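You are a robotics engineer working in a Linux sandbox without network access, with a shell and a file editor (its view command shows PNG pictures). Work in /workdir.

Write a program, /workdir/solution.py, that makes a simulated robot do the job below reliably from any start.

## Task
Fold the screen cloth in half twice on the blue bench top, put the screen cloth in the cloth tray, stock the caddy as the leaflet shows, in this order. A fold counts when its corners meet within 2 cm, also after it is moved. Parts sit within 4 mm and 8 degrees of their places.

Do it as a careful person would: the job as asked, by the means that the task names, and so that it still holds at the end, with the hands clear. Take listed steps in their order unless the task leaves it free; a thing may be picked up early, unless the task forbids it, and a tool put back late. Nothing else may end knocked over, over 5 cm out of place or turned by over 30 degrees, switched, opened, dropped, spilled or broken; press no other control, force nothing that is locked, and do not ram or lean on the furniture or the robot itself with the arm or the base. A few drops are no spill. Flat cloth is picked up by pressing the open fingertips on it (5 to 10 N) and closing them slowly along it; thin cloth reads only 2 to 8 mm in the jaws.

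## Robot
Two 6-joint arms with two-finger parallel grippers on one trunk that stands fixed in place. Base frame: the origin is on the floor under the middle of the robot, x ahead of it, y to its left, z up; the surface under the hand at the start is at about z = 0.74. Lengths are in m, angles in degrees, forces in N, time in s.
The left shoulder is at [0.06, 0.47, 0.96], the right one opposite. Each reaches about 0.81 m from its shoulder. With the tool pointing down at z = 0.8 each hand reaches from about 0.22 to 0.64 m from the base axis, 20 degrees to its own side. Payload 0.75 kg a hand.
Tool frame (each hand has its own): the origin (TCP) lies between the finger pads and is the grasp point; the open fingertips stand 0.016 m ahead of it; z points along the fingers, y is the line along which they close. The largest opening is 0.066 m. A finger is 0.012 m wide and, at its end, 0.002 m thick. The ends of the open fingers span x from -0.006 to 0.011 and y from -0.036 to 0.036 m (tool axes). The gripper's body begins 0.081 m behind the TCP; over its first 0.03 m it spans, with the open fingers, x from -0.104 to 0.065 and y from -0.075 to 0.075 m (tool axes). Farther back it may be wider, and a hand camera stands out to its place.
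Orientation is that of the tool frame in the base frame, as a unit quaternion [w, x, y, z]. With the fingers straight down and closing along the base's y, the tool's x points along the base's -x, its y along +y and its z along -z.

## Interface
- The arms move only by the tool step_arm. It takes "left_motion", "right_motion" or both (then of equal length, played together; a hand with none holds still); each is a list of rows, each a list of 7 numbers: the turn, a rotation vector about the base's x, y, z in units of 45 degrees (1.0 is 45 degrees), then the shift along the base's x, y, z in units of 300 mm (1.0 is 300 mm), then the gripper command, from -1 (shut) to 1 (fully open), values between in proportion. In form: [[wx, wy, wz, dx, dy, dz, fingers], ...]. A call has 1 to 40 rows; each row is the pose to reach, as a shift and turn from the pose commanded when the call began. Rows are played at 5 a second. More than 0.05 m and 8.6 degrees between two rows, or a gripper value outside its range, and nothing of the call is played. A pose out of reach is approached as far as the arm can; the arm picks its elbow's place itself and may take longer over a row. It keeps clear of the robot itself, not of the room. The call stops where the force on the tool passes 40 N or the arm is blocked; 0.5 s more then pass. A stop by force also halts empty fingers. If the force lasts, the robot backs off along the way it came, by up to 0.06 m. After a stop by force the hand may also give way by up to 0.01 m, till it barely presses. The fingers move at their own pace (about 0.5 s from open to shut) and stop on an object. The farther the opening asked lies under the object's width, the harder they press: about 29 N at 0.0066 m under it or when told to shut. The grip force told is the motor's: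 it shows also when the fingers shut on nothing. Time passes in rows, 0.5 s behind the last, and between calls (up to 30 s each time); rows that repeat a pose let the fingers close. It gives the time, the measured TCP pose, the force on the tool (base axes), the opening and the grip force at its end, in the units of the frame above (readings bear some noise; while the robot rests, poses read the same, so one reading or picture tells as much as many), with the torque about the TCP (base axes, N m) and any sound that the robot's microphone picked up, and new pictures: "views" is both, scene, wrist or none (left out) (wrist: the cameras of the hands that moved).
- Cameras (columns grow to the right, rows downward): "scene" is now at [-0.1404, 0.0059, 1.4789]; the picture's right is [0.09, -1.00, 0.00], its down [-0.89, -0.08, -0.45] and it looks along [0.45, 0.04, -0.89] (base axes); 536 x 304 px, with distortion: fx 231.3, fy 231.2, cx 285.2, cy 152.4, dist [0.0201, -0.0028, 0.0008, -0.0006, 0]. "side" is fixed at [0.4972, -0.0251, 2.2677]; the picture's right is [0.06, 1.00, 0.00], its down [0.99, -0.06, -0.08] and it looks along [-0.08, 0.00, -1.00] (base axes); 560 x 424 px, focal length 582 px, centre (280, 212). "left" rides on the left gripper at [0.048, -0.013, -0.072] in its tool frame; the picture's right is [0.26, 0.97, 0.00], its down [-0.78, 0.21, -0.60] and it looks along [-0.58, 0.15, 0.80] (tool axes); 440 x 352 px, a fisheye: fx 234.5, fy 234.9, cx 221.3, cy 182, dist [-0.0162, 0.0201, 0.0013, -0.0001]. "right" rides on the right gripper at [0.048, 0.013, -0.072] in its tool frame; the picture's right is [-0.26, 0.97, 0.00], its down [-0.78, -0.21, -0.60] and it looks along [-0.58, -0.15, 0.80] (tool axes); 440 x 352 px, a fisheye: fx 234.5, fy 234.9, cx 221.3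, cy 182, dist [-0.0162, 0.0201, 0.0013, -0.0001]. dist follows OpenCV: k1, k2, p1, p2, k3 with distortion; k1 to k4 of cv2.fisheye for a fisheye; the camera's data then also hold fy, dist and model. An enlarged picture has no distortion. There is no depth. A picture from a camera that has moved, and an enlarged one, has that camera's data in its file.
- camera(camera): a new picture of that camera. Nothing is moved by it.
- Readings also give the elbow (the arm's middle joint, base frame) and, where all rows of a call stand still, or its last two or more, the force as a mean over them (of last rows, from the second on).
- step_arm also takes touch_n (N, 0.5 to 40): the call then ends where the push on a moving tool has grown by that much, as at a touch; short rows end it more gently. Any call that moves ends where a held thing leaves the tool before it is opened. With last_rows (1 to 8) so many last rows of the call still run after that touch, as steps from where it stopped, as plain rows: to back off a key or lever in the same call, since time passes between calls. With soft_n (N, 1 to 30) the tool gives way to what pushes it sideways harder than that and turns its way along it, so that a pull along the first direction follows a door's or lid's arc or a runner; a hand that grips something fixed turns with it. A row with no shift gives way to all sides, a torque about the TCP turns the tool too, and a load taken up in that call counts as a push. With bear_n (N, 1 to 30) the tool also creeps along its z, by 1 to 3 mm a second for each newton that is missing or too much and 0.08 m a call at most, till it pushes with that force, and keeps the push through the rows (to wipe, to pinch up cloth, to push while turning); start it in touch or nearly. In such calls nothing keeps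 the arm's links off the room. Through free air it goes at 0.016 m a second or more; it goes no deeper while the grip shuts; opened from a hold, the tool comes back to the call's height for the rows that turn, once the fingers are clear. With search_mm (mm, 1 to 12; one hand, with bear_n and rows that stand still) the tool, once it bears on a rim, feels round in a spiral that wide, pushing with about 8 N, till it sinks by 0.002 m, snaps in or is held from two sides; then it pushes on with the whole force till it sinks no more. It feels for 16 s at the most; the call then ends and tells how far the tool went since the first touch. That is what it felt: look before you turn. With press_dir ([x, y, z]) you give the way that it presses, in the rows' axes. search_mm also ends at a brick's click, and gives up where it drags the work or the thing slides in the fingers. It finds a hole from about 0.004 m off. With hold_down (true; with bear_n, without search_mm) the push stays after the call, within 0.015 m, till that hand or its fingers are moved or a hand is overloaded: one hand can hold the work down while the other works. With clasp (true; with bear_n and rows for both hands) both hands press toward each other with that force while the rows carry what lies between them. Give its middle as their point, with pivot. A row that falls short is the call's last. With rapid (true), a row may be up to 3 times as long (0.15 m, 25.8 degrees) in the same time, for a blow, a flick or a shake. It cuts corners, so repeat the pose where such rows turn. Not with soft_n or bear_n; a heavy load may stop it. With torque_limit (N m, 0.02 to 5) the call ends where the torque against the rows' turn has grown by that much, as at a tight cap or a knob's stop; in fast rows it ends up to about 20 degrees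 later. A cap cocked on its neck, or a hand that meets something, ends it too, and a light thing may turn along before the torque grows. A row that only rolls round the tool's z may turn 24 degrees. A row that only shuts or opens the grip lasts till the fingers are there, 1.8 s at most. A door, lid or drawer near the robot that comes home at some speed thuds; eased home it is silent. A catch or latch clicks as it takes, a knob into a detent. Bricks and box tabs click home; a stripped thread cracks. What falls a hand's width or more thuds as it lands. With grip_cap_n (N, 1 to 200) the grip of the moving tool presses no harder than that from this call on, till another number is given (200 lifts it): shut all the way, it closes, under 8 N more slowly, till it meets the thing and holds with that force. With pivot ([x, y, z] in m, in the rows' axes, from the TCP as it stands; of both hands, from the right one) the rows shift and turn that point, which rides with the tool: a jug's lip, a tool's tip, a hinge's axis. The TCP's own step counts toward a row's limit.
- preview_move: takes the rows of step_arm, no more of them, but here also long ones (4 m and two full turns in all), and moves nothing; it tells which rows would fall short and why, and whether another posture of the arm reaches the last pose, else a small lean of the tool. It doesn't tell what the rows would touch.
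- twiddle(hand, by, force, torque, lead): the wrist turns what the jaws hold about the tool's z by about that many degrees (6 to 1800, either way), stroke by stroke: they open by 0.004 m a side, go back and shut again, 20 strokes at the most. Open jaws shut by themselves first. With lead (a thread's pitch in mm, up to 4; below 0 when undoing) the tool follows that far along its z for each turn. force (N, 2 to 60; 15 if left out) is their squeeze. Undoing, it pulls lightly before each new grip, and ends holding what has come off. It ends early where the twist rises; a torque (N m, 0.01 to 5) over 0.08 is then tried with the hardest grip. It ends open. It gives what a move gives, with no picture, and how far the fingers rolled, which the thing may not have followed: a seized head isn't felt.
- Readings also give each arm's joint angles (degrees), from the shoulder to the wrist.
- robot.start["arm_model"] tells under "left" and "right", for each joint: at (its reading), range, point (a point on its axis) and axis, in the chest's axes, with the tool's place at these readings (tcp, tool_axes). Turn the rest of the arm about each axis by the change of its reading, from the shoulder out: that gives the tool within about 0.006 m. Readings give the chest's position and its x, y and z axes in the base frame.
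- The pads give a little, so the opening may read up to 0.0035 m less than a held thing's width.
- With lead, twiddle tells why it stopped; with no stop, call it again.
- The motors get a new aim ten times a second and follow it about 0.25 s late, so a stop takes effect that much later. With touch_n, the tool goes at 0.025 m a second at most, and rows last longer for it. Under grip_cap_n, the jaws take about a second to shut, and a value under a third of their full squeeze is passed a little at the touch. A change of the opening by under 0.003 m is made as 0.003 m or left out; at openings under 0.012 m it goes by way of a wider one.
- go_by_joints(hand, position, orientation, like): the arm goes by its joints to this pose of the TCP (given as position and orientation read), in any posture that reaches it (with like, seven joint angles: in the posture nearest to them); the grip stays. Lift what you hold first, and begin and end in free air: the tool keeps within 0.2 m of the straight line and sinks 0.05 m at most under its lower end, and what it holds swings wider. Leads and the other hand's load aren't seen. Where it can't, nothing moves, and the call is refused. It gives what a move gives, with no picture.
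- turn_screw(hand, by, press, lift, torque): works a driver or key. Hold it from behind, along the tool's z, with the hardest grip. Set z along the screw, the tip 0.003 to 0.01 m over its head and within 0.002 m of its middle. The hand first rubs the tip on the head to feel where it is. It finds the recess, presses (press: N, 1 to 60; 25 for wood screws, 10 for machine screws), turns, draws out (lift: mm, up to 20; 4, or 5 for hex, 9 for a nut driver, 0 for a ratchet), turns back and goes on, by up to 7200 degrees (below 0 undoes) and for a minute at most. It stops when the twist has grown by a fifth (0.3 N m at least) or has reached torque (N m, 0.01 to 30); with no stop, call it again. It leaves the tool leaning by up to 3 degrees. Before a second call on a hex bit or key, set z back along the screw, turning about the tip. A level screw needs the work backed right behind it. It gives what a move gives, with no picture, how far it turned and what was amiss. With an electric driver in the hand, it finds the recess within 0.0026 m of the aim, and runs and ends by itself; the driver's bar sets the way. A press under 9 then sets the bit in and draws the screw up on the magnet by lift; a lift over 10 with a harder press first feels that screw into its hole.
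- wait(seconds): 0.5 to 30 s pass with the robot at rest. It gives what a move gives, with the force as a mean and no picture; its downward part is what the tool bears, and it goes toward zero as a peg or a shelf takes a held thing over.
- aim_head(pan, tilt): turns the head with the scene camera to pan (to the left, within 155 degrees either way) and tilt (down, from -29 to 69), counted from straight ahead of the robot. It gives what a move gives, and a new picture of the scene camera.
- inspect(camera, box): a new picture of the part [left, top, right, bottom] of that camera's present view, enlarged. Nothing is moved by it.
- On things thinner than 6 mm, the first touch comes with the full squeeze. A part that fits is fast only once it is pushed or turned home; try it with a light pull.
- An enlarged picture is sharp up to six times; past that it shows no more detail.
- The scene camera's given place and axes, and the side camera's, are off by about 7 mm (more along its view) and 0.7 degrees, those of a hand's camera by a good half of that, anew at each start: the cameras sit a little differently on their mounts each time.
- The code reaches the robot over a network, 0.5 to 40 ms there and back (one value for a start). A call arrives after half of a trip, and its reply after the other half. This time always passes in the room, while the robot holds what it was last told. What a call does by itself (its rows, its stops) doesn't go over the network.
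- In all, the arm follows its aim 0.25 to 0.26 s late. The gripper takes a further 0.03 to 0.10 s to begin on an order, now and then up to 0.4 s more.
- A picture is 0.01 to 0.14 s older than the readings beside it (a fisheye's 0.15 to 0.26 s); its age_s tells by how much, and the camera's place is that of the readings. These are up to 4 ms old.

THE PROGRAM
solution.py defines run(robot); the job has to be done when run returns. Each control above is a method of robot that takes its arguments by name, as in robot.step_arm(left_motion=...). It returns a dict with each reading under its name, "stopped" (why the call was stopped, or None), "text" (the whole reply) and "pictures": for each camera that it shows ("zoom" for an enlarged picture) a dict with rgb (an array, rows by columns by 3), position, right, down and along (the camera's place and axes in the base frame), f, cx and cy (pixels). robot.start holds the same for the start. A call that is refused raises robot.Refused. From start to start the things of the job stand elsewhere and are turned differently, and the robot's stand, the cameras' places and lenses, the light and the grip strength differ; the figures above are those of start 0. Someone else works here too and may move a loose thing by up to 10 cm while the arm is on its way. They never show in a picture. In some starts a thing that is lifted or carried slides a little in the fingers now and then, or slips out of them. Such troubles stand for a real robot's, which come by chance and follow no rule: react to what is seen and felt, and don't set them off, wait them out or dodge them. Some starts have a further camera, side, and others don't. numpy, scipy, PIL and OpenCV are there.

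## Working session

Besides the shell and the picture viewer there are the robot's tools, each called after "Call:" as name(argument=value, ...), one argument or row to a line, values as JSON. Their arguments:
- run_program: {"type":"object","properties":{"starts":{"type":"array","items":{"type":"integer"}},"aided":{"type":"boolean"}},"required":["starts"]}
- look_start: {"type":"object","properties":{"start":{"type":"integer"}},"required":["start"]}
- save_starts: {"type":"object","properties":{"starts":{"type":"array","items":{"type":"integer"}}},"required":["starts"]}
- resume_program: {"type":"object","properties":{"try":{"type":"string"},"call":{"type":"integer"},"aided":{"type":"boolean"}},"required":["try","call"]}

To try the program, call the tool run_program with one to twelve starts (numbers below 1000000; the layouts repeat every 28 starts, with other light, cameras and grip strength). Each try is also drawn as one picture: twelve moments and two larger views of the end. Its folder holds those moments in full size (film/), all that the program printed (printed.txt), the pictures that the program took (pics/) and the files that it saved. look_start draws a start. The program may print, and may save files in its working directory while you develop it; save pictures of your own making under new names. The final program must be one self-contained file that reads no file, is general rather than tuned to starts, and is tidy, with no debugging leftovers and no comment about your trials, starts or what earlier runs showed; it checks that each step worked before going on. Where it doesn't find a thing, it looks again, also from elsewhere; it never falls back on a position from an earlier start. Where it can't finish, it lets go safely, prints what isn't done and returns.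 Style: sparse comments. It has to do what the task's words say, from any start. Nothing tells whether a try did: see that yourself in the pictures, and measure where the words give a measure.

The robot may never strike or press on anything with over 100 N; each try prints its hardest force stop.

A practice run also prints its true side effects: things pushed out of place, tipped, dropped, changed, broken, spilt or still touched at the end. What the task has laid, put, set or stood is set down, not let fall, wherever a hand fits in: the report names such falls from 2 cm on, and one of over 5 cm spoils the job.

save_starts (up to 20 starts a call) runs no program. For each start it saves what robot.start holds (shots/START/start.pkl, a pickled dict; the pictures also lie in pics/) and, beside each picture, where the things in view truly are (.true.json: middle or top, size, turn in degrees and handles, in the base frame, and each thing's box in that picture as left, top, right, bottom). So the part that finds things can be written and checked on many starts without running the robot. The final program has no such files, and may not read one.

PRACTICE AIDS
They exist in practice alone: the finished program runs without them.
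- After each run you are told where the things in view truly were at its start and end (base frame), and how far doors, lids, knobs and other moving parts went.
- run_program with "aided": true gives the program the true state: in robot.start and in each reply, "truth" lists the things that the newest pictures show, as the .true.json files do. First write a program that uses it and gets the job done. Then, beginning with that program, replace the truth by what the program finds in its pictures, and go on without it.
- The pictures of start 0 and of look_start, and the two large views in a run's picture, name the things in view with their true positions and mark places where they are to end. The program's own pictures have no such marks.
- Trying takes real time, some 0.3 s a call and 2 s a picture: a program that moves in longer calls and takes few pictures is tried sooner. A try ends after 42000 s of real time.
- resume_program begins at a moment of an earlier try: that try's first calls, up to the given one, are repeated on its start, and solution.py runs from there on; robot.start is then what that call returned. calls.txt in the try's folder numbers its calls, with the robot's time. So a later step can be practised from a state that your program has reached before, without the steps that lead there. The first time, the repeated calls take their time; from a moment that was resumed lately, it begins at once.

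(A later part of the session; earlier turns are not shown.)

```bash
cd /workdir; cat exp/h1.py exp/dbg.py exp/e51.py tools/mk.sh tools/ru.sh tools/lint.py
```

```text
RIG=[None]; KEEP={}; NK=[0]
def keep(tag,v,**k):
    cv2.imwrite('s_%s.png'%tag,v.rgb[...,::-1].astype(np.uint8)); d=dict(v.__dict__); d['rgb']=v.rgb.astype(np.uint8); d['likeness']={}
    pickle.dump(dict(view=d,truth=dict(RIG[0].robot.T),**k),open('k_%s.pkl'%tag,'wb'))
_w=Rig.wrist; _z=Rig.zoom
def _wr(self,h,box=None):
    v=_w(self,h,box); keep('%03d%s'%(self.robot.n,h[0]),v); return v
def _zo(self,p):
    v=_z(self,p); keep('%03dz'%self.robot.n,v); return v
Rig.wrist=_wr; Rig.zoom=_zo
mm=lambda a:' '.join('(%s)'%' '.join('%.0f'%(1000*v) for v in r) for r in a)
SC=[None]
def world(rig):
    """truth -> calibrated frame, by the spread cloth"""
    v,T=SC[0]; C=corners_in(rig,v); C=np.array([C[norm(C-t).argmin()] for t in T]); ang,sh=rigid_fit(T,C)
    return lambda xy: spun(np.array(xy)[...,:2],ang)+sh
_sc=see_cloth
def see_cloth(rig):
    v=_sc(rig)
    if rig.robot.T['screen cloth']['lies_open']>0.95 or SC[0] is None: SC[0]=v,tc(rig)[:,:2]
    return v
def fmt(a): return ' '.join('%.1f'%x if isinstance(x,float) else str(np.round(x,1)) if isinstance(x,np.ndarray) else str(x) for x in a)
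def true_off(rig,p):
    t=rig.robot.T[p.name]; C=rig.robot.T['cleaning caddy']; return 'true %s z%.0f t%d'%(((t['centre'][:2]-spun(p.hole,C['yaw'])-C['centre'][:2])*1000).round(1),(t['foot_top_z'][0]-CADDY_TOP)*1000,t['tilt'])
def note(tag,*a):
    rig=RIG[0]; T=rig.robot.T; n='#%d'%rig.robot.n
    if tag=='tray': t=a[0].tray; log('N tray',n,t and ((t.origin-world(rig)(T['cloth tray inside']['top']))*1000).round(),a[0].edge)
    elif tag=='parts':
        to=world(rig); log('N parts',n,'caddy %.2f'%a[1],((a[0].caddy[:2]-to(T['cleaning caddy']['centre']))*1000).round(),' '.join('%.2f/%.0f'%(e,1000*norm(xy[:2]-to(T[p.name]['centre']))) for p,(xy,e) in a[2].items()))
    elif tag=='cloth':
        f=a[0]; rig.zoom(around(f.xy(0.0),0.2)); t=T['screen cloth']; Q=tc(rig)[[3,0,1,2]]; L=np.c_[f.local(world(rig)(Q)),Q[:,2]-0.741]
        ex=[(np.array([np.nan if y is None else y for y in x])*1000) if isinstance(x,(list,np.ndarray)) else x for x in a[2:]]
        if a[1] in('f1','take','far'): txt=mm([L[1]-L[0],L[2]-L[3]])+' c3,c2 '+mm(L[[0,3],:2])
        else: txt=mm(L[1:]-L[0])+' max %.0f top %.0f c3 '%(1000*norm(Q[:,None]-Q).max(),t['top_z']*1000-740)+mm(L[:1])
        log('C',a[1],n,txt,fmt(ex))
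    elif tag=='hang':
        f=a[0]; rig.zoom(around(f.xy(0.0),0.2)); Q=tc(rig)[[3,0,1,2]]; log('N hang',n,mm(np.c_[f.local(world(rig)(Q)),Q[:,2]-0.741]))
    elif tag=='save': save(*a)
    elif tag=='look': rig.wrist(a[0])
    elif tag=='FAILED': log('FAILED',n,*a)
    elif a and isinstance(a[0],Part): log('P',tag,n,fmt([('%.2f'%x if isinstance(x,float) else x) for x in a[1:]]),true_off(rig,a[0]) if tag in('over','left','trouble','slid','held') else '')
    else: log('N',tag,n,fmt(a))
_run=run
BN=[None]; _bi=Bench.__init__
def _binit(self,rig): _bi(self,rig); BN[0]=self
Bench.__init__=_binit
_ri=Rig.__init__
def _init(self,robot): _ri(self,robot); RIG[0]=self
Rig.__init__=_init
def run(robot):
    _run(Spy(robot)); rig=RIG[0]; rig.aim_head(0,50); rig.zoom(area((0.2,-0.6),(0.7,0.6))); T=rig.robot.T; Q=tc(rig); tr=T['cloth tray inside']['top']
    log('R cloth max %.0f xy %.0f off %s'%(1000*norm(Q[:,None]-Q).max(),1000*norm((Q[:,None]-Q)[...,:2]).max(),mm([np.array(T['screen cloth']['centre'])-tr])),'| parts',*['ok' if norm(T[p.name]['centre'][:2]-spun(p.hole,T['cleaning caddy']['yaw'])-T['cleaning caddy']['centre'][:2])<0.004 and T[p.name]['tilt']<8 and abs(T[p.name]['foot_top_z'][0]-0.745)<0.003 else true_off(rig,p) for p in PARTS])
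def plain(o):
    if isinstance(o,Part): return ('Part',o.name)
    if isinstance(o,(View,Frame,Arm)): return (type(o).__name__,{k:({} if k=='likeness' else v) for k,v in o.__dict__.items()})
    return ('raw',o)
def unplain(o):
    if o[0]=='Part': return [p for p in PARTS if p.name==o[1]][0]
    if o[0]=='raw': return o[1]
    x=globals()[o[0]].__new__(globals()[o[0]]); x.__dict__.update(o[1]); return x
def save(tag,b,*more):
    rig=RIG[0]; b=b or BN[0]; rig.grip({'left':rig.arms['left'].order}); log('SAVE',tag,rig.robot.n)
    pickle.dump(dict(x=rig.calibration.x,arms={h:plain(a) for h,a in rig.arms.items()},whole=plain(rig.whole),head=rig.head,reading={k:v for k,v in rig.reading.items() if k!='pictures'},T=rig.robot.T,sc=(plain(SC[0][0]),SC[0][1]),
      parts={p.name:f for p,f in b.parts.items()},seated=[p.name for p in b.seated],caddy=b.caddy,tray=plain(b.tray),edge=b.edge,more=[plain(m) for m in more]),open('state_%s.pkl'%tag,'wb'))
def restore(robot,tag):
    import glob
    d=pickle.load(open(sorted(glob.glob('/workdir/runs/%s_start%d/state_%s.pkl'%(globals().get('FROM','*'),START,tag)))[0],'rb')); rig=RIG[0]=Rig.__new__(Rig); rig.robot=Spy(robot); rig.robot.T=d['T']
    rig.arms={h:unplain(a) for h,a in d['arms'].items()}; rig.calibration=Calibration(rig.arms); rig.calibration.x=d['x']; rig.calibration.solve(0); rig.whole=unplain(d['whole']); rig.head=d['head']; rig.reading=d['reading']; SC[0]=unplain(d['sc'][0]),d['sc'][1]
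    b=Bench(rig); P={p.name:p for p in PARTS}; b.parts={P[n]:f for n,f in d['parts'].items()}; b.seated=[P[n] for n in d['seated']]; b.caddy=d['caddy']; b.tray=unplain(d['tray']); b.edge=d['edge']
    return rig,b,*[unplain(m) for m in d['more']]
import os,time,pickle
np.set_printoptions(precision=4,suppress=True,linewidth=200)
_LOG=open('log.txt','w',buffering=1)
def log(*a): print(*a,file=_LOG)
START=int(os.getcwd().split('start')[-1].split('_')[0]); K=START//28
class Spy:
    def __init__(s,rb): s.rb=rb; s.start=rb.start; s.Refused=rb.Refused; s.T={t['name']:t for t in rb.start.get('truth',[])}; s.T0=dict(s.T); s.n=0
    def __getattr__(s,n):
        def f(**k):
            r=getattr(s.rb,n)(**k); s.n+=1
            for t in r.get('truth',[]) or []:
                o=s.T.get(t['name']); key='centre' if 'centre' in t else 'top'
                if o and key in t and t['name']!='screen cloth' and abs(o[key][2]-t[key][2])<0.002 and abs(t[key][2]-s.T0.get(t['name'],o)[key][2])<0.002 and np.hypot(*(np.array(o[key])-t[key])[:2])>0.008: log('MOVED call',s.n,t['name'],o[key],t[key])
                if o and t['name']=='screen cloth' and min(o['lies_open'],t['lies_open'])>0.95 and np.hypot(*(np.array(o[key])-t[key])[:2])>0.008: log('MOVED call',s.n,t['name'],o[key],t[key])
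                s.T[t['name']]=t
            if r.get('stopped'): log('STOP call',s.n,r['stopped'])
            elif n=='step_arm' and any(w in r['text'] for w in('short','reach','could not','limit')): log('SHORT call',s.n,[l[max(0,max(l.find(w) for w in('short','reach','limit'))-100):][:200] for l in r['text'].split('\n') if any(w in l for w in('short','reach','could not','limit'))][0][-200:])
            return r
        return f
def st(rig,tag,*hs):
    for h in hs or HANDS: log(tag,'#',rig.robot.n,h,rig.pose(h).round(3),'gap',rig.gap(h),'F',rig.reading[h+'_force'],rig.reading[h+'_grip_force'])
def tc(rig): return np.array(rig.robot.T['screen cloth']['own_corners'])

_dc=do_cloth
def do_cloth(rig,bench,undone):
    try: _dc(rig,bench,undone)
    except Failed as e: note("FAILED",e)
    undone[:]=['x']; raise Failed('end')
#!/bin/sh
cd /workdir; cat src/[a-g]_*.py exp/dbg.py exp/h1.py "$@" > solution.py; python3 tools/lint.py
#!/bin/sh
for d in /workdir/runs/$1_*; do echo ${d##*start}; grep -E "^($2) " $d/log.txt | sed "s/'//g; s/  */ /g; s/, / /g; s/: /=/g; s/np.float64//g; s/\.\([] ]\)/\1/g" | cut -c1-${3:-170}; done
import ast,sys,builtins,symtable
src=open(sys.argv[1] if len(sys.argv)>1 else '/workdir/solution.py').read()
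top=symtable.symtable(src,'s','exec')
G={s.get_name() for s in top.get_symbols() if s.is_assigned() or s.is_imported() or s.is_namespace()}|set(dir(builtins))
used=set()
def walk(t):
    for s in t.get_symbols():
        if s.is_referenced() and (s.is_global() or t is top):
            used.add(s.get_name())
            if s.get_name() not in G: print('UNDEFINED',s.get_name(),'in',t.get_name(),t.get_lineno())
    for c in t.get_children(): walk(c)
walk(top)
if len(sys.argv)>2:
    print('unused globals:',sorted(G-used-set(dir(builtins))))
    tree=ast.parse(src); attrs={n.attr for n in ast.walk(tree) if isinstance(n,ast.Attribute) and isinstance(n.ctx,ast.Load)}
    for c in ast.walk(tree):
        if isinstance(c,ast.ClassDef):
            for f in c.body:
                if isinstance(f,ast.FunctionDef) and f.name not in attrs and not f.name.startswith('__'): print('unused method',c.name,f.name)
        if isinstance(c,ast.FunctionDef):
            st={n.id for n in ast.walk(c) if isinstance(n,ast.Name) and isinstance(n.ctx,ast.Store)}|{a.arg for a in c.args.args}
            ld={n.id for n in ast.walk(c) if isinstance(n,ast.Name) and isinstance(n.ctx,ast.Load)}
            u=st-ld-{'_','self'}
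            if u: print('unused local',c.name,u)
```

```bash
cd /workdir; cat > tools/final.py <<'E'
import glob,re,sys
src=''.join(open(f).read() for f in sorted(glob.glob('/workdir/src/[a-g]_*.py')))
src=''.join(l for l in src.splitlines(True) if not re.match(r'\s*note\(',l))
open(sys.argv[1] if len(sys.argv)>1 else '/workdir/solution.py','w').write(src)
E
python3 tools/final.py /tmp/fin.py; python3 tools/lint.py /tmp/fin.py x; wc -l /tmp/fin.py; tools/mk.sh exp/e51.py
```

```text
unused globals: ['pale', 'run']
unused local find_tray {'xy'}
unused local has_slid {'share'}
unused local insert {'share', 'foot'}
1711 /tmp/fin.py
```

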